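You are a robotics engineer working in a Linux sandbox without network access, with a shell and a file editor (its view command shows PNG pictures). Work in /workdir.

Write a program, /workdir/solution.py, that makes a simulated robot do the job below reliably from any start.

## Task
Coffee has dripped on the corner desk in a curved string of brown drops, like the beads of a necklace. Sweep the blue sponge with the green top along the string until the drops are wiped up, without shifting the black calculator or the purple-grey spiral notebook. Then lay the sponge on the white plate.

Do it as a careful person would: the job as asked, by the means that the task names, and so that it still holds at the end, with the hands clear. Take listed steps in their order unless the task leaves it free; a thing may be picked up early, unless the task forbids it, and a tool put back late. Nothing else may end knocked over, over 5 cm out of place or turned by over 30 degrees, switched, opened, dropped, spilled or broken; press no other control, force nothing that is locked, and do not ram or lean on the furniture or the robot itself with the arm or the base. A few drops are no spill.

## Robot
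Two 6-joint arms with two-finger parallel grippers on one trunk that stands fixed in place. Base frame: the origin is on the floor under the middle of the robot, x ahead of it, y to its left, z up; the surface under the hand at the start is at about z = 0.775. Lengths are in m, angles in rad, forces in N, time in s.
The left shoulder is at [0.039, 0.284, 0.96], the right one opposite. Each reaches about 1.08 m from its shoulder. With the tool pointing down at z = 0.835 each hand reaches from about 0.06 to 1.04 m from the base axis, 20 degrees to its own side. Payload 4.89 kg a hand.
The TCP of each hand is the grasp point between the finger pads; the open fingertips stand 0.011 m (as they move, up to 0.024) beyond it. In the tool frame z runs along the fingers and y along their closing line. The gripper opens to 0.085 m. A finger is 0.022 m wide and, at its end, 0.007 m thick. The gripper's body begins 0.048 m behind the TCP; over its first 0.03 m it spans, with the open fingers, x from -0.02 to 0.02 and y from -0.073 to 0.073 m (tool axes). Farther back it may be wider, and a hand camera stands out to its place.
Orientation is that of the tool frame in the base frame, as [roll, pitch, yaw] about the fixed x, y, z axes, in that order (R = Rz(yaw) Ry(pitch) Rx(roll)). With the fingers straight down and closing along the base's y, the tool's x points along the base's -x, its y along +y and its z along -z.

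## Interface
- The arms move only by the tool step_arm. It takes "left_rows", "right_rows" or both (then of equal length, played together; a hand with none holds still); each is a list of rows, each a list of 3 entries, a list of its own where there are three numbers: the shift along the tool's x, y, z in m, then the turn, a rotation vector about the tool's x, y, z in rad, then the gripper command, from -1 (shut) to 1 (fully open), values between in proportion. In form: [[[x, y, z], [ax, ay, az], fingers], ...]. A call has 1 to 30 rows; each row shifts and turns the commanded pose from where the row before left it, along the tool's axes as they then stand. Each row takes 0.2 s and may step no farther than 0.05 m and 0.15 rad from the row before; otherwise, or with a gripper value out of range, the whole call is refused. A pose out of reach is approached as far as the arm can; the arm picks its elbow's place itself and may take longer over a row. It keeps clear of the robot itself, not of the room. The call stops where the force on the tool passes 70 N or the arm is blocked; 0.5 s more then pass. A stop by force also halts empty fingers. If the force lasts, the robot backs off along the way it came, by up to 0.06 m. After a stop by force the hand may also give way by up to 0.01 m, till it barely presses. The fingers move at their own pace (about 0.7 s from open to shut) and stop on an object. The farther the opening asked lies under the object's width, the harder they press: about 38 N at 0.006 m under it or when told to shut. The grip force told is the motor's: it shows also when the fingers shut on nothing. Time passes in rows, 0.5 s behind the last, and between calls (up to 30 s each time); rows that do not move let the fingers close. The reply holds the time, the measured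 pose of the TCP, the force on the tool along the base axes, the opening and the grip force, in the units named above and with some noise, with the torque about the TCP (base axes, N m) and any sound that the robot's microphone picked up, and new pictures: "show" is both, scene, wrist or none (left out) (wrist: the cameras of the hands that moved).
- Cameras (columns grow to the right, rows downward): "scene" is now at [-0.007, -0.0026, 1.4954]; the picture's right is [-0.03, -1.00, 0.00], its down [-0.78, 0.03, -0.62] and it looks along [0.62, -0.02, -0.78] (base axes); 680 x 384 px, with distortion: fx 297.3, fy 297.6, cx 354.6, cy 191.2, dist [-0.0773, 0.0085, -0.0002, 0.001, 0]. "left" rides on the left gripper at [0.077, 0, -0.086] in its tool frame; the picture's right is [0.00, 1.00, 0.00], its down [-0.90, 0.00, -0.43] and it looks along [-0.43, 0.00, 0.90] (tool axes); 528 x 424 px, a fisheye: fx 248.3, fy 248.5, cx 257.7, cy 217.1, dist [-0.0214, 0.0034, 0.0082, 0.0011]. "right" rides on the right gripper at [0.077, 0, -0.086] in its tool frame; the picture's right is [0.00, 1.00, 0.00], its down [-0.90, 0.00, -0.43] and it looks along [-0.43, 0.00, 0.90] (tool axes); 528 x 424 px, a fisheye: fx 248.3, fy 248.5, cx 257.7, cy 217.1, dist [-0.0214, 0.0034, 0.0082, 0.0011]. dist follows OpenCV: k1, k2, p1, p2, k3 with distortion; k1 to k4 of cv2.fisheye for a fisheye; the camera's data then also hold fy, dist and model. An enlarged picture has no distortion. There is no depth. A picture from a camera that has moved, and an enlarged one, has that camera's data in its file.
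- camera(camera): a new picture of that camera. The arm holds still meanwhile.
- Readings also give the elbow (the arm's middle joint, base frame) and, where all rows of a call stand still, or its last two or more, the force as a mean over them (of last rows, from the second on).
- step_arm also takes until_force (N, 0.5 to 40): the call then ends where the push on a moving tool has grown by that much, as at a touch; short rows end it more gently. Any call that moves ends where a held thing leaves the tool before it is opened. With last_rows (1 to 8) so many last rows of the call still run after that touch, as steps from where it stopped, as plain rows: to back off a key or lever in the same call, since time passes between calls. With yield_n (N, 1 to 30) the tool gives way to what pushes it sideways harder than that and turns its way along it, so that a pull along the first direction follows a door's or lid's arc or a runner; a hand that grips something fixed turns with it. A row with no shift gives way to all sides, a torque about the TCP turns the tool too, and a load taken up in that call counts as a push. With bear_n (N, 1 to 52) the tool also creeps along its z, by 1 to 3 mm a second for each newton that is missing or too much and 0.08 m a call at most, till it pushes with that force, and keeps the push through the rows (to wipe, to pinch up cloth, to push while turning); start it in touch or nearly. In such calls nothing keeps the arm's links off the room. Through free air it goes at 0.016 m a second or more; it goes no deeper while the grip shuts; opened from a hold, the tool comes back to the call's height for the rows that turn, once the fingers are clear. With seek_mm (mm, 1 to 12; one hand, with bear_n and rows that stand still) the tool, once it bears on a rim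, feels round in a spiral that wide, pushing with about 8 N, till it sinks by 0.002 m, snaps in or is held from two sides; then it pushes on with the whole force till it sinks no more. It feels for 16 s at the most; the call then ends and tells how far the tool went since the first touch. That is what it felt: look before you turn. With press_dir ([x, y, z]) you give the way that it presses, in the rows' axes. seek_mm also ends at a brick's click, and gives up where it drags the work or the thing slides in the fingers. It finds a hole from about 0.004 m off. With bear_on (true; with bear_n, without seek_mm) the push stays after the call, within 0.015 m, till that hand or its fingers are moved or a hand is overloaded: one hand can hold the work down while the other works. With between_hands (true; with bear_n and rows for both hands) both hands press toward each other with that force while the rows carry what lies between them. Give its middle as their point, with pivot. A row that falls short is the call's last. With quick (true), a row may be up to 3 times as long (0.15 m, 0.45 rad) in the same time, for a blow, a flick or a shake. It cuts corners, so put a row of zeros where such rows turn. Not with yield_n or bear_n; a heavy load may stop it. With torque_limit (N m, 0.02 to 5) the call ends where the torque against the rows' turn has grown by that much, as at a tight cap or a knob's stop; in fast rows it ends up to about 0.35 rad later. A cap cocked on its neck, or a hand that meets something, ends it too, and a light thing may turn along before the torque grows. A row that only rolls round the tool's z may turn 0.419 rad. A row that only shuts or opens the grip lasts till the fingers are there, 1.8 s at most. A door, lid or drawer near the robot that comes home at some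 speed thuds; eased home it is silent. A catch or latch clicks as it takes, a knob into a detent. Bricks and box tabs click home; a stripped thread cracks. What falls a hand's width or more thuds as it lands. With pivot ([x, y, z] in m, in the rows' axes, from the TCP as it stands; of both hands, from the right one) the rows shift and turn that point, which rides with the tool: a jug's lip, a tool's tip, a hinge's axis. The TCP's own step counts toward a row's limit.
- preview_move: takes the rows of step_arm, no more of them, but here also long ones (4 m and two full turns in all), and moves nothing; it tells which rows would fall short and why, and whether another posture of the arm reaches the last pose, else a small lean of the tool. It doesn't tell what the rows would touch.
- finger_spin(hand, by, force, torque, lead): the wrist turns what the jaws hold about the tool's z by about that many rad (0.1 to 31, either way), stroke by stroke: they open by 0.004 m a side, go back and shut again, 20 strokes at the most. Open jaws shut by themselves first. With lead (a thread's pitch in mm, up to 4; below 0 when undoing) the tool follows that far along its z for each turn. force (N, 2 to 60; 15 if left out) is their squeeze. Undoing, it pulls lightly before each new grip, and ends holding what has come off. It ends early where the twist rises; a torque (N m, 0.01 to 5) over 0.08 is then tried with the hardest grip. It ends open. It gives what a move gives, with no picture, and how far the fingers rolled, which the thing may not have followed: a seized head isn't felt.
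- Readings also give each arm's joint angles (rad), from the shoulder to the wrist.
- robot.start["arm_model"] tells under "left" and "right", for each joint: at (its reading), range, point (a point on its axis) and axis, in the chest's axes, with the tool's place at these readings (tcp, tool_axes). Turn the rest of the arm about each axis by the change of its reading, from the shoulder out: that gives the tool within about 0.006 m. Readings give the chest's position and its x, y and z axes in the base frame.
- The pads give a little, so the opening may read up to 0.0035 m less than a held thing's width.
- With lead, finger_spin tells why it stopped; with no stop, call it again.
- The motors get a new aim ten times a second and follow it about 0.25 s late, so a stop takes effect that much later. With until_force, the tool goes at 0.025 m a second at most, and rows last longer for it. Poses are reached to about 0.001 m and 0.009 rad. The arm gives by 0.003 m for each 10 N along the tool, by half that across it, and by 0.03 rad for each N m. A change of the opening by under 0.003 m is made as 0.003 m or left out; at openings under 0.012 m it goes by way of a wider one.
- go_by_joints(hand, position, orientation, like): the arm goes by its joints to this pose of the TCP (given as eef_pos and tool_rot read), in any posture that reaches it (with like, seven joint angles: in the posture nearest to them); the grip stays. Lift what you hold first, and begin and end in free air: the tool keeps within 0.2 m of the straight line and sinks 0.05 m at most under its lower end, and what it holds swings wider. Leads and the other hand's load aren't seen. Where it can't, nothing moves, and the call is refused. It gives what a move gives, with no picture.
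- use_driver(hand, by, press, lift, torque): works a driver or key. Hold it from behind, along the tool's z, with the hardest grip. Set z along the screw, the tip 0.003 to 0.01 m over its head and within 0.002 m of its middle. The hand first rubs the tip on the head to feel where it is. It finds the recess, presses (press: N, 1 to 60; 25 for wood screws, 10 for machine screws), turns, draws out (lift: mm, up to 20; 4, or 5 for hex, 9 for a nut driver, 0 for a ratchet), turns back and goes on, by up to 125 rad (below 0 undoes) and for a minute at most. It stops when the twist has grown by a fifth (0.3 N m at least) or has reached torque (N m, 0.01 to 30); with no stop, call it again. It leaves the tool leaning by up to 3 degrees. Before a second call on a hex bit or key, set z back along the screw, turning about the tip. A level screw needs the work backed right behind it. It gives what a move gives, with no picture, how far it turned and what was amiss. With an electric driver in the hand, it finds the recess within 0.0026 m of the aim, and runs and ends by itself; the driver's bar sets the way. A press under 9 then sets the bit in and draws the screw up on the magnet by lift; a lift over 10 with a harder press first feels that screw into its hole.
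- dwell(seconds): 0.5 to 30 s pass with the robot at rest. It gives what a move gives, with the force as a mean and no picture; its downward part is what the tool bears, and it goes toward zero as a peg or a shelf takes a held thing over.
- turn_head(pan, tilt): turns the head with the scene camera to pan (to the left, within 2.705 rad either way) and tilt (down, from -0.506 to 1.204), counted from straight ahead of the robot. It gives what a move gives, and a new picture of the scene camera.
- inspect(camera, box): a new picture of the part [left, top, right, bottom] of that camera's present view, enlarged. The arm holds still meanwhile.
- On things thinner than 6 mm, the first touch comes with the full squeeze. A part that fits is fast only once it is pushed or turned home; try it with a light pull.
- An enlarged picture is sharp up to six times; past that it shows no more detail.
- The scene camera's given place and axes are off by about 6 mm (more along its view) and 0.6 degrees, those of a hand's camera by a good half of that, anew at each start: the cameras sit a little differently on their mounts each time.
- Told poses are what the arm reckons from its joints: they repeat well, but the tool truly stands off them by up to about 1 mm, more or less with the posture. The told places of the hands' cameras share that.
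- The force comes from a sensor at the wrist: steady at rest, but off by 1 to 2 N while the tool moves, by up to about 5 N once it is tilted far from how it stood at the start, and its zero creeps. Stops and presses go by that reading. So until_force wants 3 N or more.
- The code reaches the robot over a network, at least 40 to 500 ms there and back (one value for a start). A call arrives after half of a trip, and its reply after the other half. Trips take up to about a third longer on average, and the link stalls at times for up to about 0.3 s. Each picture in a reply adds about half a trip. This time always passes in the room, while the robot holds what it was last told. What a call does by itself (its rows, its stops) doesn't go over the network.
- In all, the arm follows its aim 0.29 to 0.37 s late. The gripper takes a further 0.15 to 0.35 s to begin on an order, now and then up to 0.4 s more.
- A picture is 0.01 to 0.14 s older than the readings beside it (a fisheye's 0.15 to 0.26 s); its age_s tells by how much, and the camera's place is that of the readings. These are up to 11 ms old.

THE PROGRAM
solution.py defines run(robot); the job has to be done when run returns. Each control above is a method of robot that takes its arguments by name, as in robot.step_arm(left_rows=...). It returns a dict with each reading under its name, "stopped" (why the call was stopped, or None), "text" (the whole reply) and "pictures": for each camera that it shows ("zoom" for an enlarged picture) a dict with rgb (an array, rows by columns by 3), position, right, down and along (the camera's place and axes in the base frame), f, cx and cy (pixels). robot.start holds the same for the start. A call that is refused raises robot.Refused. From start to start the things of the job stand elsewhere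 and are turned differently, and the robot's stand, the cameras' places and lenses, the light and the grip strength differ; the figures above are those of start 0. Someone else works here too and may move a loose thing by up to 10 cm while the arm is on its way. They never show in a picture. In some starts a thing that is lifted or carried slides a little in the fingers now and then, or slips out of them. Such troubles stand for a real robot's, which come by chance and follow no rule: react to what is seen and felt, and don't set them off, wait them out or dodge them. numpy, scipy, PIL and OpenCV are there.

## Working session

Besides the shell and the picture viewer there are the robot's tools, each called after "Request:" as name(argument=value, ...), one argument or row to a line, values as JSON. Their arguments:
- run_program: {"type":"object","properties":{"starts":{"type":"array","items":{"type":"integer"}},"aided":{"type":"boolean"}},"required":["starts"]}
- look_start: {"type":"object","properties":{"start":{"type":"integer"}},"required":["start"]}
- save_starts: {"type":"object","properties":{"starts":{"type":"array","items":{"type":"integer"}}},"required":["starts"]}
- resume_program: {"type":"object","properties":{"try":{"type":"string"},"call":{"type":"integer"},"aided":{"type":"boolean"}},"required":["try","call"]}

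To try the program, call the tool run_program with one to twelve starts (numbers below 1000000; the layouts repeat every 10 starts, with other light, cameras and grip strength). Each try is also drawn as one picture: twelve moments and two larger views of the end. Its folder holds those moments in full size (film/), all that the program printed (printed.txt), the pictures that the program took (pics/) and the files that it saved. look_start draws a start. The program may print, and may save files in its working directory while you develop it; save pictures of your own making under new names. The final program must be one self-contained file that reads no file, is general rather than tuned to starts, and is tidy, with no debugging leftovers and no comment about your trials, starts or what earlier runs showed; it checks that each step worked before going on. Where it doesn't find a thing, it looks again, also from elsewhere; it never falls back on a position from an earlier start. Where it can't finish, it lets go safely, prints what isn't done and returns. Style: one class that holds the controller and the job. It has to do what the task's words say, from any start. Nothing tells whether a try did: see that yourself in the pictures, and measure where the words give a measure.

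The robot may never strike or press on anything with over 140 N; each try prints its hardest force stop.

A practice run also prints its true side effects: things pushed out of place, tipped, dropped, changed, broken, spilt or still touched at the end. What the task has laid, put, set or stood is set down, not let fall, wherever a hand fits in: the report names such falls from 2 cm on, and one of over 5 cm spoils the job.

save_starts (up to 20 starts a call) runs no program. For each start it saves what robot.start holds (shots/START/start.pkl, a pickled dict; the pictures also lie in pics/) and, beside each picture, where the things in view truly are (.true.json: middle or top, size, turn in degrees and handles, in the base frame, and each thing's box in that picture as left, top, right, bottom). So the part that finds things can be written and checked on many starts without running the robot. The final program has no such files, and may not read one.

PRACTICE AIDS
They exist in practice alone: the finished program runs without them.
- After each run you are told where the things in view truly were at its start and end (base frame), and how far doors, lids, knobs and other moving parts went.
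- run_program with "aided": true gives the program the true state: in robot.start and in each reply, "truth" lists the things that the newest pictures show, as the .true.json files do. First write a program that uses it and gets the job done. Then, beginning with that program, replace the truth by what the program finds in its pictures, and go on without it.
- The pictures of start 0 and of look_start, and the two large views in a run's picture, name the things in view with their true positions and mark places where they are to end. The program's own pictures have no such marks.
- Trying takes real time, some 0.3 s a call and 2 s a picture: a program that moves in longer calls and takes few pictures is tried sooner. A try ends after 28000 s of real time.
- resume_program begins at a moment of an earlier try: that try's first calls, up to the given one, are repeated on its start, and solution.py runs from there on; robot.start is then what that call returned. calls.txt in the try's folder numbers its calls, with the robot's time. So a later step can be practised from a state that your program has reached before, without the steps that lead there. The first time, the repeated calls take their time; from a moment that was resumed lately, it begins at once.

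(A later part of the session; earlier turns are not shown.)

View /tmp/a.png

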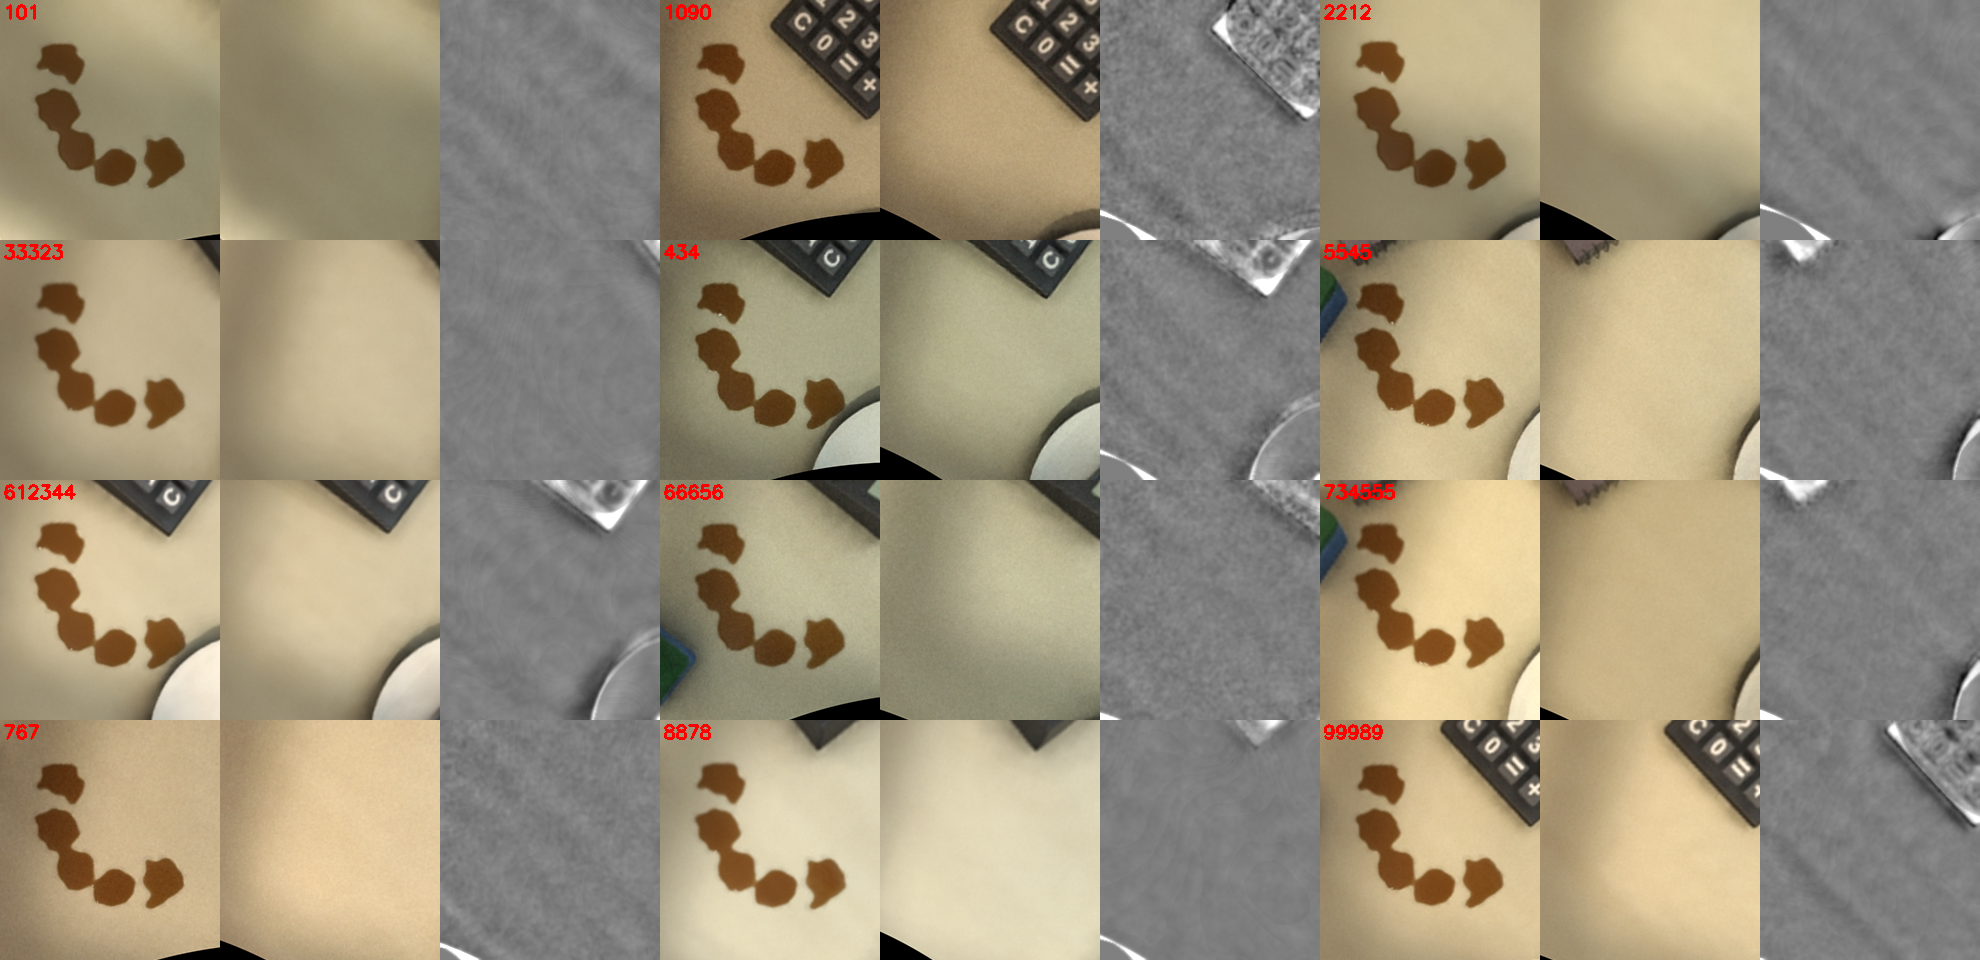

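Request:
run_program(
  starts=[150,48271,902,17113,365424,7025,821946,3317,56088,999999,140734,468205],
)

```text
start 150: the program ran to its end; ended at 114 s after 66 calls; force stops 0; side effects: none; picture: runs/011_start150/film.png
truly, at the start (base frame, m): sponge middle [0.822, 0.16, 0.791]; side plate middle [0.617, -0.109, 0.785], turned -110.0 degrees; calculator middle [0.93, -0.112, 0.793], turned -134.0 degrees; spiral notebook middle [1.071, 0.074, 0.781], turned -95.0 degrees; small frame middle [0.881, -0.342, 0.842], turned -150.0 degrees; calculator plus key middle [0.85, -0.096, 0.791], slid to -0.0 (shut 0.0, open 0.003); calculator minus key middle [0.87, -0.116, 0.795], slid to -0.0 (shut 0.0, open 0.003); calculator times key middle [0.891, -0.135, 0.799], slid to -0.0 (shut 0.0, open 0.003); calculator divide key middle [0.912, -0.155, 0.803], slid to -0.0 (shut 0.0, open 0.003); calculator equals key middle [0.87, -0.075, 0.791], slid to -0.0 (shut 0.0, open 0.003); calculator three key middle [0.89, -0.095, 0.795], slid to -0.0 (shut 0.0, open 0.003); calculator six key middle [0.911, -0.114, 0.799], slid to -0.0 (shut 0.0, open 0.003); calculator nine key middle [0.932, -0.134, 0.803], slid to -0.0 (shut 0.0, open 0.003); calculator zero key middle [0.89, -0.054, 0.791], slid to -0.0 (shut 0.0, open 0.003); card holder middle [0.859, -0.435, 0.8], turned -150.0 degrees; calculator two key middle [0.91, -0.074, 0.795], slid to -0.0 (shut 0.0, open 0.003)
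truly, at the end (base frame, m): sponge middle [0.617, -0.107, 0.797]; side plate middle [0.617, -0.109, 0.785], turned -110.0 degrees; calculator middle [0.93, -0.112, 0.793], turned -134.0 degrees; spiral notebook middle [1.071, 0.074, 0.781], turned -95.0 degrees
truly, parts that move: calculator plus key slides from 0 (shut) to 3 (open) mm: -0 at the start, -0 to -0 on the way, -0 at the end; calculator minus key slides from 0 (shut) to 3 (open) mm: -0 at the start, -0 to -0 on the way, -0 at the end; calculator times key slides from 0 (shut) to 3 (open) mm: -0 at the start, -0 to -0 on the way, -0 at the end; calculator divide key slides from 0 (shut) to 3 (open) mm: -0 at the start, -0 to -0 on the way, -0 at the end; calculator equals key slides from 0 (shut) to 3 (open) mm: -0 at the start, -0 to -0 on the way, -0 at the end; calculator three key slides from 0 (shut) to 3 (open) mm: -0 at the start, -0 to -0 on the way, -0 at the end; calculator six key slides from 0 (shut) to 3 (open) mm: -0 at the start, -0 to -0 on the way, -0 at the end; calculator nine key slides from 0 (shut) to 3 (open) mm: -0 at the start, -0 to -0 on the way, -0 at the end
Done: the drops are wiped up and the sponge lies on the plate.

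start 48271: the program ran to its end; ended at 124 s after 66 calls; force stops 0; side effects: none; picture: runs/011_start48271/film.png
truly, at the start (base frame, m): sponge middle [0.878, 0.262, 0.791]; side plate middle [0.624, -0.153, 0.785], turned 7.0 degrees; calculator middle [0.942, -0.109, 0.793], turned 41.0 degrees; spiral notebook middle [1.001, 0.127, 0.781], turned -21.0 degrees; small frame middle [0.81, -0.271, 0.842], turned -150.0 degrees; card holder middle [0.788, -0.364, 0.8], turned -150.0 degrees; blind slat eight middle [0.785, -0.541, 1.003], turned to 50.0 degrees (shut 0.0, open 68.0); blind slat nine middle [0.785, -0.541, 1.046], turned to 50.0 degrees (shut 0.0, open 68.0); blind slat seven middle [0.785, -0.541, 0.96], turned to 50.0 degrees (shut 0.0, open 68.0); blind slat ten middle [0.785, -0.541, 1.09], turned to 50.0 degrees (shut 0.0, open 68.0); blind slat six middle [0.785, -0.541, 0.916], turned to 50.0 degrees (shut 0.0, open 68.0); blind slat eleven middle [0.785, -0.541, 1.133], turned to 50.0 degrees (shut 0.0, open 68.0); blind slat five middle [0.785, -0.541, 0.873], turned to 50.0 degrees (shut 0.0, open 68.0); blind slat twelve middle [0.785, -0.541, 1.176], turned to 50.0 degrees (shut 0.0, open 68.0); calculator seven key middle [0.898, -0.124, 0.803], slid to -0.0 (shut 0.0, open 0.003); blind slat four middle [0.785, -0.541, 0.83], turned to 50.0 degrees (shut 0.0, open 68.0)
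truly, at the end (base frame, m): sponge middle [0.627, -0.154, 0.797]; side plate middle [0.624, -0.153, 0.785], turned 7.0 degrees; calculator middle [0.942, -0.109, 0.793], turned 41.0 degrees; spiral notebook middle [1.001, 0.127, 0.781], turned -21.0 degrees; blind slat eleven middle [0.785, -0.541, 1.133], turned to 50.0 degrees (shut 0.0, open 68.0); blind slat ten middle [0.785, -0.541, 1.09], turned to 50.0 degrees (shut 0.0, open 68.0); blind slat twelve middle [0.785, -0.541, 1.176], turned to 50.0 degrees (shut 0.0, open 68.0); blind slat nine middle [0.785, -0.541, 1.046], turned to 50.0 degrees (shut 0.0, open 68.0); blind slat thirteen middle [0.785, -0.541, 1.219], turned to 50.0 degrees (shut 0.0, open 68.0); blind slat eight middle [0.785, -0.541, 1.003], turned to 50.0 degrees (shut 0.0, open 68.0); blind slat fourteen middle [0.785, -0.541, 1.263], turned to 50.0 degrees (shut 0.0, open 68.0); blind slat seven middle [0.785, -0.541, 0.96], turned to 50.0 degrees (shut 0.0, open 68.0); blind slat fifteen middle [0.785, -0.541, 1.306], turned to 50.0 degrees (shut 0.0, open 68.0); blind slat six middle [0.785, -0.541, 0.916], turned to 50.0 degrees (shut 0.0, open 68.0)
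truly, parts that move: blind slat eight turns from 0 (shut) to 68 (open) degrees: 50 at the start, 50 to 50 on the way, 50 at the end; blind slat nine turns from 0 (shut) to 68 (open) degrees: 50 at the start, 50 to 50 on the way, 50 at the end; blind slat seven turns from 0 (shut) to 68 (open) degrees: 50 at the start, 50 to 50 on the way, 50 at the end; blind slat ten turns from 0 (shut) to 68 (open) degrees: 50 at the start, 50 to 50 on the way, 50 at the end; blind slat six turns from 0 (shut) to 68 (open) degrees: 50 at the start, 50 to 50 on the way, 50 at the end; blind slat eleven turns from 0 (shut) to 68 (open) degrees: 50 at the start, 50 to 50 on the way, 50 at the end; blind slat five turns from 0 (shut) to 68 (open) degrees: 50 at the start, 50 to 50 on the way, 50 at the end; blind slat twelve turns from 0 (shut) to 68 (open) degrees: 50 at the start, 50 to 50 on the way, 50 at the end
Done: the drops are wiped up and the sponge lies on the plate.

start 902: the program ran to its end; ended at 114 s after 66 calls; force stops 0; side effects: none; picture: runs/011_start902/film.png
truly, at the start (base frame, m): sponge middle [0.919, 0.223, 0.791]; side plate middle [0.599, -0.098, 0.785], turned 149.0 degrees; calculator middle [1.024, -0.085, 0.793], turned -128.0 degrees; spiral notebook middle [1.085, 0.124, 0.781], turned -147.0 degrees; small frame middle [0.845, -0.306, 0.842], turned -150.0 degrees; card holder middle [0.824, -0.4, 0.8], turned -150.0 degrees; blind slat nine middle [0.821, -0.577, 1.046], turned to 50.0 degrees (shut 0.0, open 68.0); blind slat ten middle [0.821, -0.577, 1.09], turned to 50.0 degrees (shut 0.0, open 68.0); blind slat eight middle [0.821, -0.577, 1.003], turned to 50.0 degrees (shut 0.0, open 68.0); blind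 slat eleven middle [0.821, -0.577, 1.133], turned to 50.0 degrees (shut 0.0, open 68.0); blind slat seven middle [0.821, -0.577, 0.96], turned to 50.0 degrees (shut 0.0, open 68.0)
truly, at the end (base frame, m): sponge middle [0.601, -0.095, 0.797]; side plate middle [0.599, -0.098, 0.785], turned 149.0 degrees; calculator middle [1.024, -0.085, 0.793], turned -128.0 degrees; spiral notebook middle [1.085, 0.124, 0.781], turned -147.0 degrees; blind slat eleven middle [0.821, -0.577, 1.133], turned to 50.0 degrees (shut 0.0, open 68.0); blind slat ten middle [0.821, -0.577, 1.09], turned to 50.0 degrees (shut 0.0, open 68.0); blind slat twelve middle [0.821, -0.577, 1.176], turned to 50.0 degrees (shut 0.0, open 68.0); blind slat nine middle [0.821, -0.577, 1.046], turned to 50.0 degrees (shut 0.0, open 68.0)
truly, parts that move: blind slat nine turns from 0 (shut) to 68 (open) degrees: 50 at the start, 50 to 50 on the way, 50 at the end; blind slat ten turns from 0 (shut) to 68 (open) degrees: 50 at the start, 50 to 50 on the way, 50 at the end; blind slat eight turns from 0 (shut) to 68 (open) degrees: 50 at the start, 50 to 50 on the way, 50 at the end; blind slat eleven turns from 0 (shut) to 68 (open) degrees: 50 at the start, 50 to 50 on the way, 50 at the end; blind slat seven turns from 0 (shut) to 68 (open) degrees: 50 at the start, 50 to 50 on the way, 50 at the end; blind slat twelve turns from 0 (shut) to 68 (open) degrees: 50 at the start, 50 to 50 on the way, 50 at the end; calculator plus key slides from 0 (shut) to 3 (open) mm: -0 at the start, -0 to -0 on the way, -0 at the end; calculator equals key slides from 0 (shut) to 3 (open) mm: -0 at the start, -0 to -0 on the way, -0 at the end
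Done: the drops are wiped up and the sponge lies on the plate.

start 17113: the program ran to its end; ended at 112 s after 66 calls; force stops 0; side effects: none; picture: runs/011_start17113/film.png
truly, at the start (base frame, m): sponge middle [0.877, 0.228, 0.791]; side plate middle [0.737, -0.184, 0.785], turned 83.0 degrees; calculator middle [1.016, -0.103, 0.793], turned -52.0 degrees; spiral notebook middle [1.165, 0.154, 0.781], turned 111.0 degrees; small frame middle [0.916, -0.306, 0.842], turned -150.0 degrees; card holder middle [0.894, -0.4, 0.8], turned -150.0 degrees; calculator clear key middle [0.935, -0.111, 0.791], slid to -0.0 (shut 0.0, open 0.003)
truly, at the end (base frame, m): sponge middle [0.737, -0.182, 0.797]; side plate middle [0.737, -0.184, 0.785], turned 83.0 degrees; calculator middle [1.016, -0.103, 0.793], turned -52.0 degrees; spiral notebook middle [1.165, 0.154, 0.781], turned 111.0 degrees
truly, parts that move: calculator clear key slides from 0 (shut) to 3 (open) mm: -0 at the start, -0 to -0 on the way, -0 at the end; calculator four key slides from 0 (shut) to 3 (open) mm: -0 at the start, -0 to -0 on the way, -0 at the end; calculator seven key slides from 0 (shut) to 3 (open) mm: -0 at the start, -0 to -0 on the way, -0 at the end; calculator one key slides from 0 (shut) to 3 (open) mm: -0 at the start, -0 to -0 on the way, -0 at the end; calculator five key slides from 0 (shut) to 3 (open) mm: -0 at the start, -0 to -0 on the way, -0 at the end; calculator eight key slides from 0 (shut) to 3 (open) mm: -0 at the start, -0 to -0 on the way, -0 at the end; calculator two key slides from 0 (shut) to 3 (open) mm: -0 at the start, -0 to -0 on the way, -0 at the end; calculator zero key slides from 0 (shut) to 3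 (open) mm: -0 at the start, -0 to -0 on the way, -0 at the end
Done: the drops are wiped up and the sponge lies on the plate.

start 365424: the program ran to its end; ended at 125 s after 72 calls; force stops 0; side effects: none; picture: runs/011_start365424/film.png
truly, at the start (base frame, m): sponge middle [0.853, 0.175, 0.791]; side plate middle [0.684, -0.138, 0.785], turned -118.0 degrees; calculator middle [0.988, -0.03, 0.793], turned -37.0 degrees; spiral notebook middle [1.137, 0.11, 0.781], turned -119.0 degrees; small frame middle [0.881, -0.342, 0.842], turned -150.0 degrees; calculator clear key middle [0.911, -0.06, 0.791], slid to -0.0 (shut 0.0, open 0.003); calculator zero key middle [0.934, -0.077, 0.791], slid to -0.0 (shut 0.0, open 0.003); calculator one key middle [0.929, -0.037, 0.795], slid to -0.0 (shut 0.0, open 0.003); card holder middle [0.859, -0.435, 0.8], turned -150.0 degrees; calculator equals key middle [0.958, -0.095, 0.791], slid to -0.0 (shut 0.0, open 0.003); calculator two key middle [0.952, -0.054, 0.795], slid to -0.0 (shut 0.0, open 0.003); right pedestal top drawer middle [0.781, -0.077, 0.619], slid to 0.0 (shut 0.0, open 0.332); calculator four key middle [0.946, -0.014, 0.799], slid to -0.0 (shut 0.0, open 0.003)
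truly, at the end (base frame, m): sponge middle [0.685, -0.138, 0.797]; side plate middle [0.684, -0.138, 0.785], turned -118.0 degrees; calculator middle [0.988, -0.03, 0.793], turned -37.0 degrees; spiral notebook middle [1.137, 0.11, 0.781], turned -119.0 degrees
truly, parts that move: calculator clear key slides from 0 (shut) to 3 (open) mm: -0 at the start, -0 to -0 on the way, -0 at the end; calculator zero key slides from 0 (shut) to 3 (open) mm: -0 at the start, -0 to -0 on the way, -0 at the end; calculator one key slides from 0 (shut) to 3 (open) mm: -0 at the start, -0 to -0 on the way, -0 at the end; calculator equals key slides from 0 (shut) to 3 (open) mm: -0 at the start, -0 to -0 on the way, -0 at the end; calculator two key slides from 0 (shut) to 3 (open) mm: -0 at the start, -0 to -0 on the way, -0 at the end; right pedestal top drawer slides from 0 (shut) to 332 (open) mm: 0 at the start, 0 to 0 on the way, 0 at the end; calculator four key slides from 0 (shut) to 3 (open) mm: -0 at the start, -0 to -0 on the way, -0 at the end; calculator seven key slides from 0 (shut) to 3 (open) mm: -0 at the start, -0 to -0 on the way, -0 at the end
Done: the drops are wiped up and the sponge lies on the plate.

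start 7025: the program ran to its end; ended at 126 s after 72 calls; force stops 0; side effects: none; picture: runs/011_start7025/film.png
truly, at the start (base frame, m): sponge middle [0.95, 0.133, 0.791]; side plate middle [0.762, -0.176, 0.785], turned -152.0 degrees; calculator middle [1.064, -0.194, 0.793], turned -135.0 degrees; spiral notebook middle [1.104, 0.026, 0.781], turned -145.0 degrees
truly, at the end (base frame, m): sponge middle [0.763, -0.174, 0.797]; side plate middle [0.762, -0.176, 0.785], turned -152.0 degrees; calculator middle [1.064, -0.194, 0.793], turned -135.0 degrees; spiral notebook middle [1.104, 0.026, 0.781], turned -145.0 degrees
truly, parts that move: calculator zero key slides from 0 (shut) to 3 (open) mm: -0 at the start, -0 to -0 on the way, -0 at the end; calculator equals key slides from 0 (shut) to 3 (open) mm: -0 at the start, -0 to -0 on the way, -0 at the end; calculator clear key slides from 0 (shut) to 3 (open) mm: -0 at the start, -0 to -0 on the way, -0 at the end; calculator plus key slides from 0 (shut) to 3 (open) mm: -0 at the start, -0 to -0 on the way, -0 at the end; calculator two key slides from 0 (shut) to 3 (open) mm: -0 at the start, -0 to -0 on the way, -0 at the end; calculator three key slides from 0 (shut) to 3 (open) mm: -0 at the start, -0 to -0 on the way, -0 at the end; calculator one key slides from 0 (shut) to 3 (open) mm: -0 at the start, -0 to -0 on the way, -0 at the end; calculator minus key slides from 0 (shut) to 3 (open) mm: -0 at the start, -0 to -0 on the way, -0 at the end
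Done: the drops are wiped up and the sponge lies on the plate.

start 821946: the program ran to its end; ended at 135 s after 67 calls; force stops 0; side effects: none; picture: runs/011_start821946/film.png
truly, at the start (base frame, m): sponge middle [0.765, 0.195, 0.791]; side plate middle [0.613, -0.076, 0.785], turned -167.0 degrees; calculator middle [0.987, -0.015, 0.793], turned 141.0 degrees; spiral notebook middle [1.129, 0.189, 0.781], turned -91.0 degrees; small frame middle [0.881, -0.271, 0.842], turned -150.0 degrees; blind slat ten middle [0.856, -0.541, 1.09], turned to 50.0 degrees (shut 0.0, open 68.0); blind slat nine middle [0.856, -0.541, 1.046], turned to 50.0 degrees (shut 0.0, open 68.0); card holder middle [0.859, -0.364, 0.8], turned -150.0 degrees; blind slat eleven middle [0.856, -0.541, 1.133], turned to 50.0 degrees (shut 0.0, open 68.0); blind slat eight middle [0.856, -0.541, 1.003], turned to 50.0 degrees (shut 0.0, open 68.0); blind slat twelve middle [0.856, -0.541, 1.176], turned to 50.0 degrees (shut 0.0, open 68.0); blind slat seven middle [0.856, -0.541, 0.96], turned to 50.0 degrees (shut 0.0, open 68.0); blind slat thirteen middle [0.856, -0.541, 1.219], turned to 50.0 degrees (shut 0.0, open 68.0); blind slat six middle [0.856, -0.541, 0.916], turned to 50.0 degrees (shut 0.0, open 68.0); blind slat fourteen middle [0.856, -0.541, 1.263], turned to 50.0 degrees (shut 0.0, open 68.0); blind slat five middle [0.856, -0.541, 0.873], turned to 50.0 degrees (shut 0.0, open 68.0)
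truly, at the end (base frame, m): sponge middle [0.615, -0.075, 0.797]; side plate middle [0.613, -0.076, 0.785], turned -167.0 degrees; calculator middle [0.987, -0.015, 0.793], turned 141.0 degrees; spiral notebook middle [1.129, 0.189, 0.781], turned -91.0 degrees
truly, parts that move: blind slat ten turns from 0 (shut) to 68 (open) degrees: 50 at the start, 50 to 50 on the way, 50 at the end; blind slat nine turns from 0 (shut) to 68 (open) degrees: 50 at the start, 50 to 50 on the way, 50 at the end; blind slat eleven turns from 0 (shut) to 68 (open) degrees: 50 at the start, 50 to 50 on the way, 50 at the end; blind slat eight turns from 0 (shut) to 68 (open) degrees: 50 at the start, 50 to 50 on the way, 50 at the end; blind slat twelve turns from 0 (shut) to 68 (open) degrees: 50 at the start, 50 to 50 on the way, 50 at the end; blind slat seven turns from 0 (shut) to 68 (open) degrees: 50 at the start, 50 to 50 on the way, 50 at the end; blind slat thirteen turns from 0 (shut) to 68 (open) degrees: 50 at the start, 50 to 50 on the way, 50 at the end; blind slat six turns from 0 (shut) to 68 (open) degrees: 50 at the start, 50 to 50 on the way, 50 at the end
Done: the drops are wiped up and the sponge lies on the plate.

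start 3317: the program ran to its end; ended at 116 s after 66 calls; force stops 0; side effects: none; picture: runs/011_start3317/film.png
truly, at the start (base frame, m): sponge middle [0.94, 0.206, 0.791]; side plate middle [0.721, -0.194, 0.785], turned 16.0 degrees; calculator middle [1.095, -0.112, 0.793], turned 171.0 degrees; spiral notebook middle [1.191, 0.162, 0.781], turned 47.0 degrees; small frame middle [0.916, -0.306, 0.842], turned -150.0 degrees; card holder middle [0.894, -0.4, 0.8], turned -150.0 degrees
truly, at the end (base frame, m): sponge middle [0.721, -0.192, 0.797]; side plate middle [0.721, -0.194, 0.785], turned 16.0 degrees; calculator middle [1.095, -0.112, 0.793], turned 171.0 degrees; spiral notebook middle [1.191, 0.162, 0.781], turned 47.0 degrees
truly, parts that move: calculator plus key slides from 0 (shut) to 3 (open) mm: -0 at the start, -0 to -0 on the way, -0 at the end; calculator minus key slides from 0 (shut) to 3 (open) mm: -0 at the start, -0 to -0 on the way, -0 at the end; calculator times key slides from 0 (shut) to 3 (open) mm: -0 at the start, -0 to -0 on the way, -0 at the end; calculator divide key slides from 0 (shut) to 3 (open) mm: -0 at the start, -0 to -0 on the way, -0 at the end; calculator equals key slides from 0 (shut) to 3 (open) mm: -0 at the start, -0 to -0 on the way, -0 at the end; calculator three key slides from 0 (shut) to 3 (open) mm: -0 at the start, -0 to -0 on the way, -0 at the end; calculator zero key slides from 0 (shut) to 3 (open) mm: -0 at the start, -0 to -0 on the way, -0 at the end; right pedestal top drawer slides from 0 (shut) to 332 (open) mm: 0 at the start, 0 to 0 on the way, 0 at the end
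Done: the drops are wiped up and the sponge lies on the plate.

start 56088: the program ran to its end; ended at 120 s after 66 calls; force stops 0; side effects: none; picture: runs/011_start56088/film.png
truly, at the start (base frame, m): sponge middle [0.904, 0.145, 0.791]; side plate middle [0.662, -0.226, 0.785], turned -58.0 degrees; calculator middle [1.053, -0.083, 0.793], turned 128.0 degrees; spiral notebook middle [1.138, 0.105, 0.781], turned 51.0 degrees; small frame middle [0.916, -0.377, 0.842], turned -150.0 degrees; card holder middle [0.894, -0.47, 0.8], turned -150.0 degrees
truly, at the end (base frame, m): sponge middle [0.662, -0.224, 0.797]; side plate middle [0.662, -0.226, 0.785], turned -58.0 degrees; calculator middle [1.053, -0.083, 0.793], turned 128.0 degrees; spiral notebook middle [1.138, 0.105, 0.781], turned 51.0 degrees
truly, parts that move: calculator divide key slides from 0 (shut) to 3 (open) mm: -0 at the start, -0 to -0 on the way, -0 at the end; calculator times key slides from 0 (shut) to 3 (open) mm: -0 at the start, -0 to -0 on the way, -0 at the end; calculator nine key slides from 0 (shut) to 3 (open) mm: -0 at the start, -0 to -0 on the way, -0 at the end; calculator six key slides from 0 (shut) to 3 (open) mm: -0 at the start, -0 to -0 on the way, -0 at the end; calculator minus key slides from 0 (shut) to 3 (open) mm: -0 at the start, -0 to -0 on the way, -0 at the end; calculator eight key slides from 0 (shut) to 3 (open) mm: -0 at the start, -0 to -0 on the way, -0 at the end; calculator three key slides from 0 (shut) to 3 (open) mm: -0 at the start, -0 to -0 on the way, -0 at the end; calculator five key slides from 0 (shut) to 3 (open) mm: -0 at the start, -0 to -0 on the way, -0 at the end
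Done: the drops are wiped up and the sponge lies on the plate.

start 999999: the program ran to its end; ended at 127 s after 66 calls; force stops 0; side effects: none; picture: runs/011_start999999/film.png
truly, at the start (base frame, m): sponge middle [0.886, 0.202, 0.791]; side plate middle [0.711, -0.207, 0.785], turned 42.0 degrees; calculator middle [0.977, -0.088, 0.793], turned -137.0 degrees; spiral notebook middle [1.101, 0.084, 0.781], turned 0.0 degrees; small frame middle [0.916, -0.306, 0.842], turned -150.0 degrees; card holder middle [0.895, -0.399, 0.8], turned -150.0 degrees; blind slat eight middle [0.891, -0.576, 1.003], turned to 50.0 degrees (shut 0.0, open 68.0); blind slat seven middle [0.891, -0.576, 0.96], turned to 50.0 degrees (shut 0.0, open 68.0); blind slat nine middle [0.891, -0.576, 1.046], turned to 50.0 degrees (shut 0.0, open 68.0); blind slat six middle [0.891, -0.576, 0.916], turned to 50.0 degrees (shut 0.0, open 68.0); blind slat ten middle [0.891, -0.576, 1.09], turned to 50.0 degrees (shut 0.0, open 68.0); blind slat five middle [0.891, -0.576, 0.873], turned to 50.0 degrees (shut 0.0, open 68.0); blind slat eleven middle [0.891, -0.576, 1.133], turned to 50.0 degrees (shut 0.0, open 68.0); blind slat four middle [0.891, -0.576, 0.83], turned to 50.0 degrees (shut 0.0, open 68.0); calculator plus key middle [0.897, -0.067, 0.791], slid to -0.0 (shut 0.0, open 0.003); calculator minus key middle [0.917, -0.088, 0.795], slid to -0.0 (shut 0.0, open 0.003)
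truly, at the end (base frame, m): sponge middle [0.708, -0.205, 0.797]; side plate middle [0.711, -0.207, 0.785], turned 42.0 degrees; calculator middle [0.977, -0.088, 0.793], turned -137.0 degrees; spiral notebook middle [1.101, 0.084, 0.781], turned 0.0 degrees
truly, parts that move: blind slat eight turns from 0 (shut) to 68 (open) degrees: 50 at the start, 50 to 50 on the way, 50 at the end; blind slat seven turns from 0 (shut) to 68 (open) degrees: 50 at the start, 50 to 50 on the way, 50 at the end; blind slat nine turns from 0 (shut) to 68 (open) degrees: 50 at the start, 50 to 50 on the way, 50 at the end; blind slat six turns from 0 (shut) to 68 (open) degrees: 50 at the start, 50 to 50 on the way, 50 at the end; blind slat ten turns from 0 (shut) to 68 (open) degrees: 50 at the start, 50 to 50 on the way, 50 at the end; blind slat five turns from 0 (shut) to 68 (open) degrees: 50 at the start, 50 to 50 on the way, 50 at the end; blind slat eleven turns from 0 (shut) to 68 (open) degrees: 50 at the start, 50 to 50 on the way, 50 at the end; blind slat four turns from 0 (shut) to 68 (open) degrees: 50 at the start, 50 to 50 on the way, 50 at the end
Done: the drops are wiped up and the sponge lies on the plate.

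start 140734: the program ran to its end; ended at 121 s after 72 calls; force stops 0; side effects: none; picture: runs/011_start140734/film.png
truly, at the start (base frame, m): sponge middle [0.853, 0.175, 0.791]; side plate middle [0.684, -0.138, 0.785], turned -118.0 degrees; calculator middle [0.988, -0.03, 0.793], turned -37.0 degrees; spiral notebook middle [1.137, 0.111, 0.781], turned -119.0 degrees; small frame middle [0.881, -0.342, 0.842], turned -150.0 degrees; blind slat nine middle [0.856, -0.612, 1.046], turned to 50.0 degrees (shut 0.0, open 68.0); blind slat ten middle [0.856, -0.612, 1.09], turned to 50.0 degrees (shut 0.0, open 68.0); blind slat eight middle [0.856, -0.612, 1.003], turned to 50.0 degrees (shut 0.0, open 68.0); blind slat eleven middle [0.856, -0.612, 1.133], turned to 50.0 degrees (shut 0.0, open 68.0); card holder middle [0.859, -0.435, 0.8], turned -150.0 degrees; blind slat seven middle [0.856, -0.612, 0.96], turned to 50.0 degrees (shut 0.0, open 68.0); blind slat six middle [0.856, -0.612, 0.916], turned to 50.0 degrees (shut 0.0, open 68.0); blind slat five middle [0.856, -0.612, 0.873], turned to 50.0 degrees (shut 0.0, open 68.0); lower window middle [0.904, -0.66, 1.017], slid to -0.0 (shut 0.0, open 0.55); blind slat four middle [0.856, -0.612, 0.83], turned to 50.0 degrees (shut 0.0, open 68.0); blind slat three middle [0.856, -0.612, 0.787], turned to 50.0 degrees (shut 0.0, open 68.0)
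truly, at the end (base frame, m): sponge middle [0.682, -0.138, 0.797]; side plate middle [0.683, -0.14, 0.785], turned -121.0 degrees; calculator middle [0.988, -0.03, 0.793], turned -37.0 degrees; spiral notebook middle [1.137, 0.111, 0.781], turned -119.0 degrees
truly, parts that move: blind slat nine turns from 0 (shut) to 68 (open) degrees: 50 at the start, 50 to 50 on the way, 50 at the end; blind slat ten turns from 0 (shut) to 68 (open) degrees: 50 at the start, 50 to 50 on the way, 50 at the end; blind slat eight turns from 0 (shut) to 68 (open) degrees: 50 at the start, 50 to 50 on the way, 50 at the end; blind slat eleven turns from 0 (shut) to 68 (open) degrees: 50 at the start, 50 to 50 on the way, 50 at the end; blind slat seven turns from 0 (shut) to 68 (open) degrees: 50 at the start, 50 to 50 on the way, 50 at the end; blind slat six turns from 0 (shut) to 68 (open) degrees: 50 at the start, 50 to 50 on the way, 50 at the end; blind slat five turns from 0 (shut) to 68 (open) degrees: 50 at the start, 50 to 50 on the way, 50 at the end; lower window slides from 0 (shut) to 550 (open) mm: -0 at the start, -0 to -0 on the way, -0 at the end
Done: the drops are wiped up and the sponge lies on the plate.

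start 468205: the program ran to its end; ended at 147 s after 72 calls; force stops 0; side effects: none; picture: runs/011_start468205/film.png
truly, at the start (base frame, m): sponge middle [0.95, 0.133, 0.791]; side plate middle [0.762, -0.176, 0.785], turned -152.0 degrees; calculator middle [1.064, -0.194, 0.793], turned -135.0 degrees; spiral notebook middle [1.104, 0.026, 0.781], turned -145.0 degrees; small frame middle [0.952, -0.342, 0.842], turned -150.0 degrees
truly, at the end (base frame, m): sponge middle [0.761, -0.173, 0.797]; side plate middle [0.762, -0.176, 0.785], turned -152.0 degrees; calculator middle [1.064, -0.194, 0.793], turned -135.0 degrees; spiral notebook middle [1.104, 0.026, 0.781], turned -145.0 degrees
truly, parts that move: calculator zero key slides from 0 (shut) to 3 (open) mm: -0 at the start, -0 to -0 on the way, -0 at the end; calculator equals key slides from 0 (shut) to 3 (open) mm: -0 at the start, -0 to -0 on the way, -0 at the end; calculator clear key slides from 0 (shut) to 3 (open) mm: -0 at the start, -0 to -0 on the way, -0 at the end; calculator plus key slides from 0 (shut) to 3 (open) mm: -0 at the start, -0 to -0 on the way, -0 at the end; calculator two key slides from 0 (shut) to 3 (open) mm: -0 at the start, -0 to -0 on the way, -0 at the end; calculator three key slides from 0 (shut) to 3 (open) mm: -0 at the start, -0 to -0 on the way, -0 at the end; calculator one key slides from 0 (shut) to 3 (open) mm: -0 at the start, -0 to -0 on the way, -0 at the end; calculator minus key slides from 0 (shut) to 3 (open) mm: -0 at the start, -0 to -0 on the way, -0 at the end
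Done: the drops are wiped up and the sponge lies on the plate.
```

View /workdir/runs/010_start434/film.png

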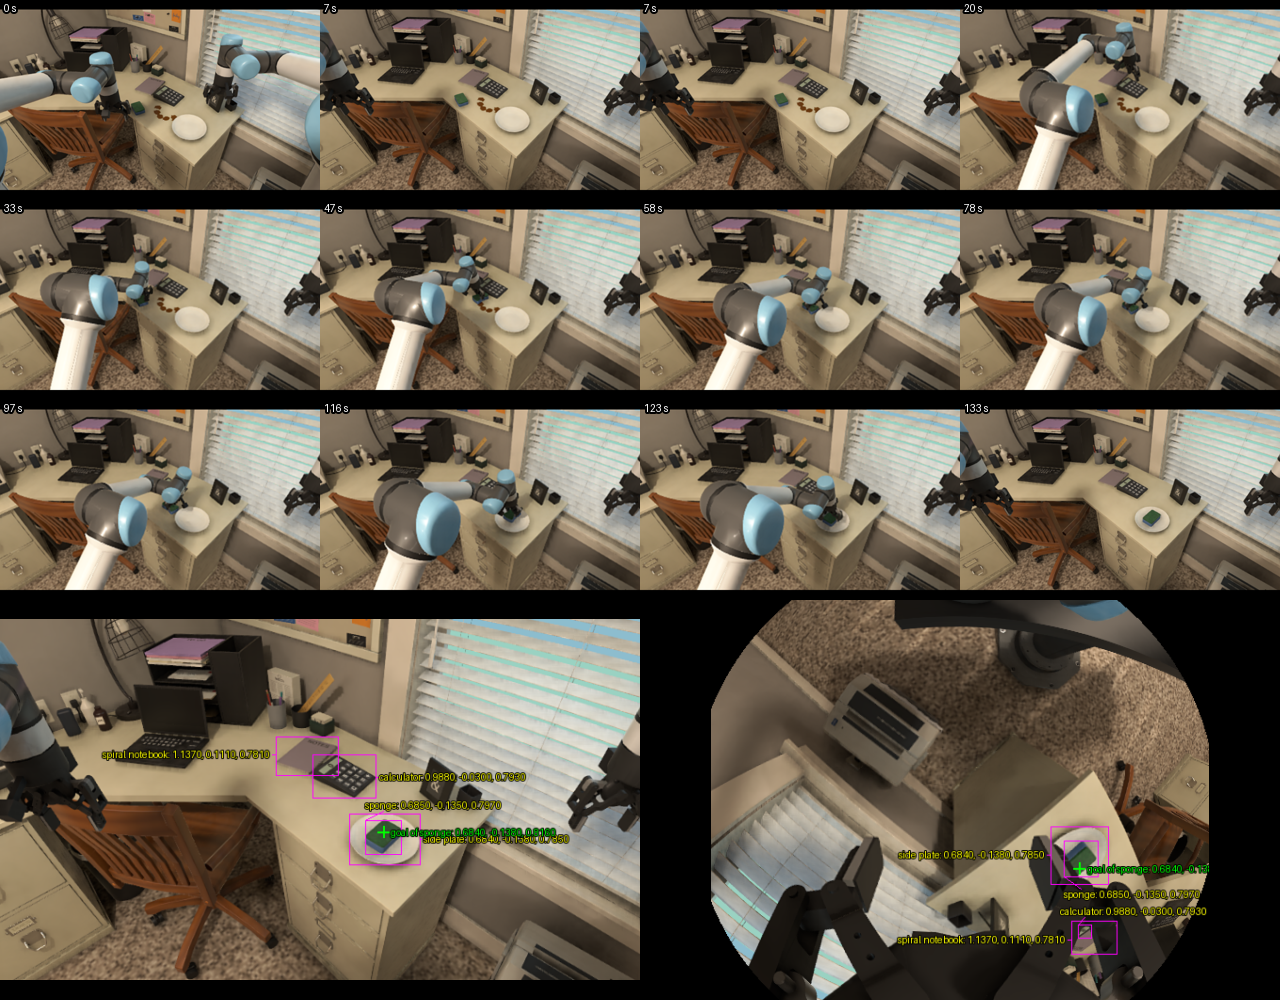

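```bash
cd /workdir/dev; python rep.py 011_; cmp job.py ../solution.py && echo same; grep -nE "truth|open\(|pickle|import |print\(" ../solution.py; grep -n "#" ../solution.py | cut -c1-130; cat ../runs/01[01]_*/printed.txt | sort | uniq -c
```

```text
same
7:import itertools
9:import cv2
10:import numpy as np
11:from scipy import ndimage, optimize
12:from scipy.cluster.vq import kmeans2
13:from scipy.spatial.distance import cdist
14:from scipy.spatial.transform import Rotation
80:                    print(f"Taking the sponge afresh: {trouble}.")
86:            print(f"Not done: {trouble}." + (" Coffee is left on the desk." if self.dirt.any() else ""))
89:        print("Not done: some coffee could not be wiped up; the sponge is on the plate." if self.dirt.any()
16:DESK = 0.775                                # height of the desk top
17:DESK_TINT = np.array([1.1, 1.0, 0.79])      # its beige, the first guess for the white balance
19:SPONGE_SEAM = 0.022                         # where the green layer begins, above the underside
20:PLATE_FLOOR, PLATE_RIM = 0.006, 0.019       # above the desk
24:GRIP_HEIGHT = 0.031                         # TCP above the sponge's underside as the fingers shut
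25:SAG = 0.008                                 # how much lower the shut fingers carry the sponge
27:FOREARM_HEIGHT = 1.02                       # keeps the forearm above the back of the chair
29:SAFE_GAP = 0.007                            # the sponge and fingers never come closer to a thing
30:NUDGE = 0.012                               # how far the plate may be eased aside for a drop under its rim
31:PASSES = 6                                  # over the whole string, so that not even a film stays
33:CELL, GRID = 0.0015, 720                    # the top views: cell size and cells a side
56:        self.stain = np.zeros((GRID, GRID), bool)       # where coffee has been seen
57:        self.dirt = self.stain                          # where it still is
58:        self.blocked = np.zeros((GRID, GRID), bool)     # things that must not be touched
60:        self.plate = None                               # middle and radius
61:        self.home = None                                # where the sponge was first picked up
62:        self.yaw, self.tilt = 0.0, (0.0, 0.0)           # the hand's heading; its lean and cant
63:        self.hang = 0.0                                 # TCP above the held sponge's underside
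64:        self.held = None                                # the held sponge: ahead, left, twist
67:    # ---------------------------------------------------------------- the job
241:    # ---------------------------------------------------------------- handling the sponge
303:    # ---------------------------------------------------------------- planning
420:    # ---------------------------------------------------------------- finding things
590:    # ---------------------------------------------------------------- cameras
713:    # ---------------------------------------------------------------- the grid
755:    # ---------------------------------------------------------------- the arms
     24 Done: the drops are wiped up and the sponge lies on the plate.
```

View /tmp/a.png

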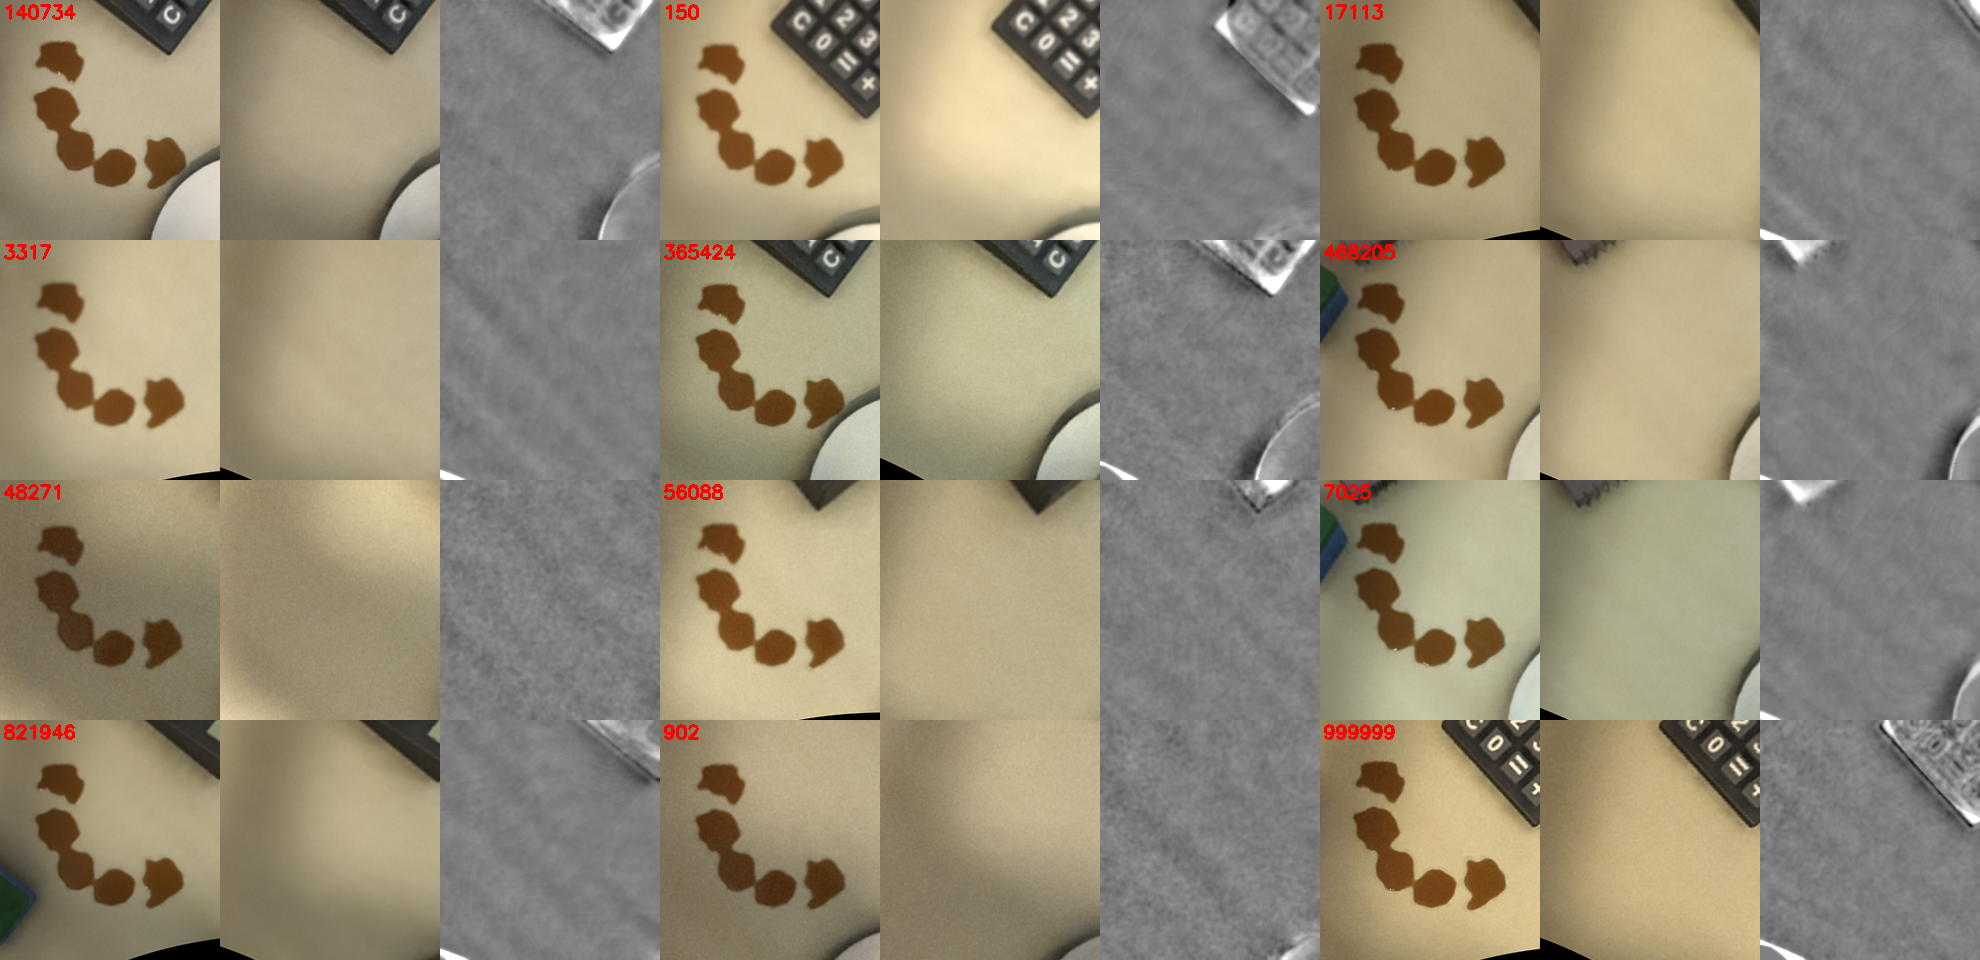

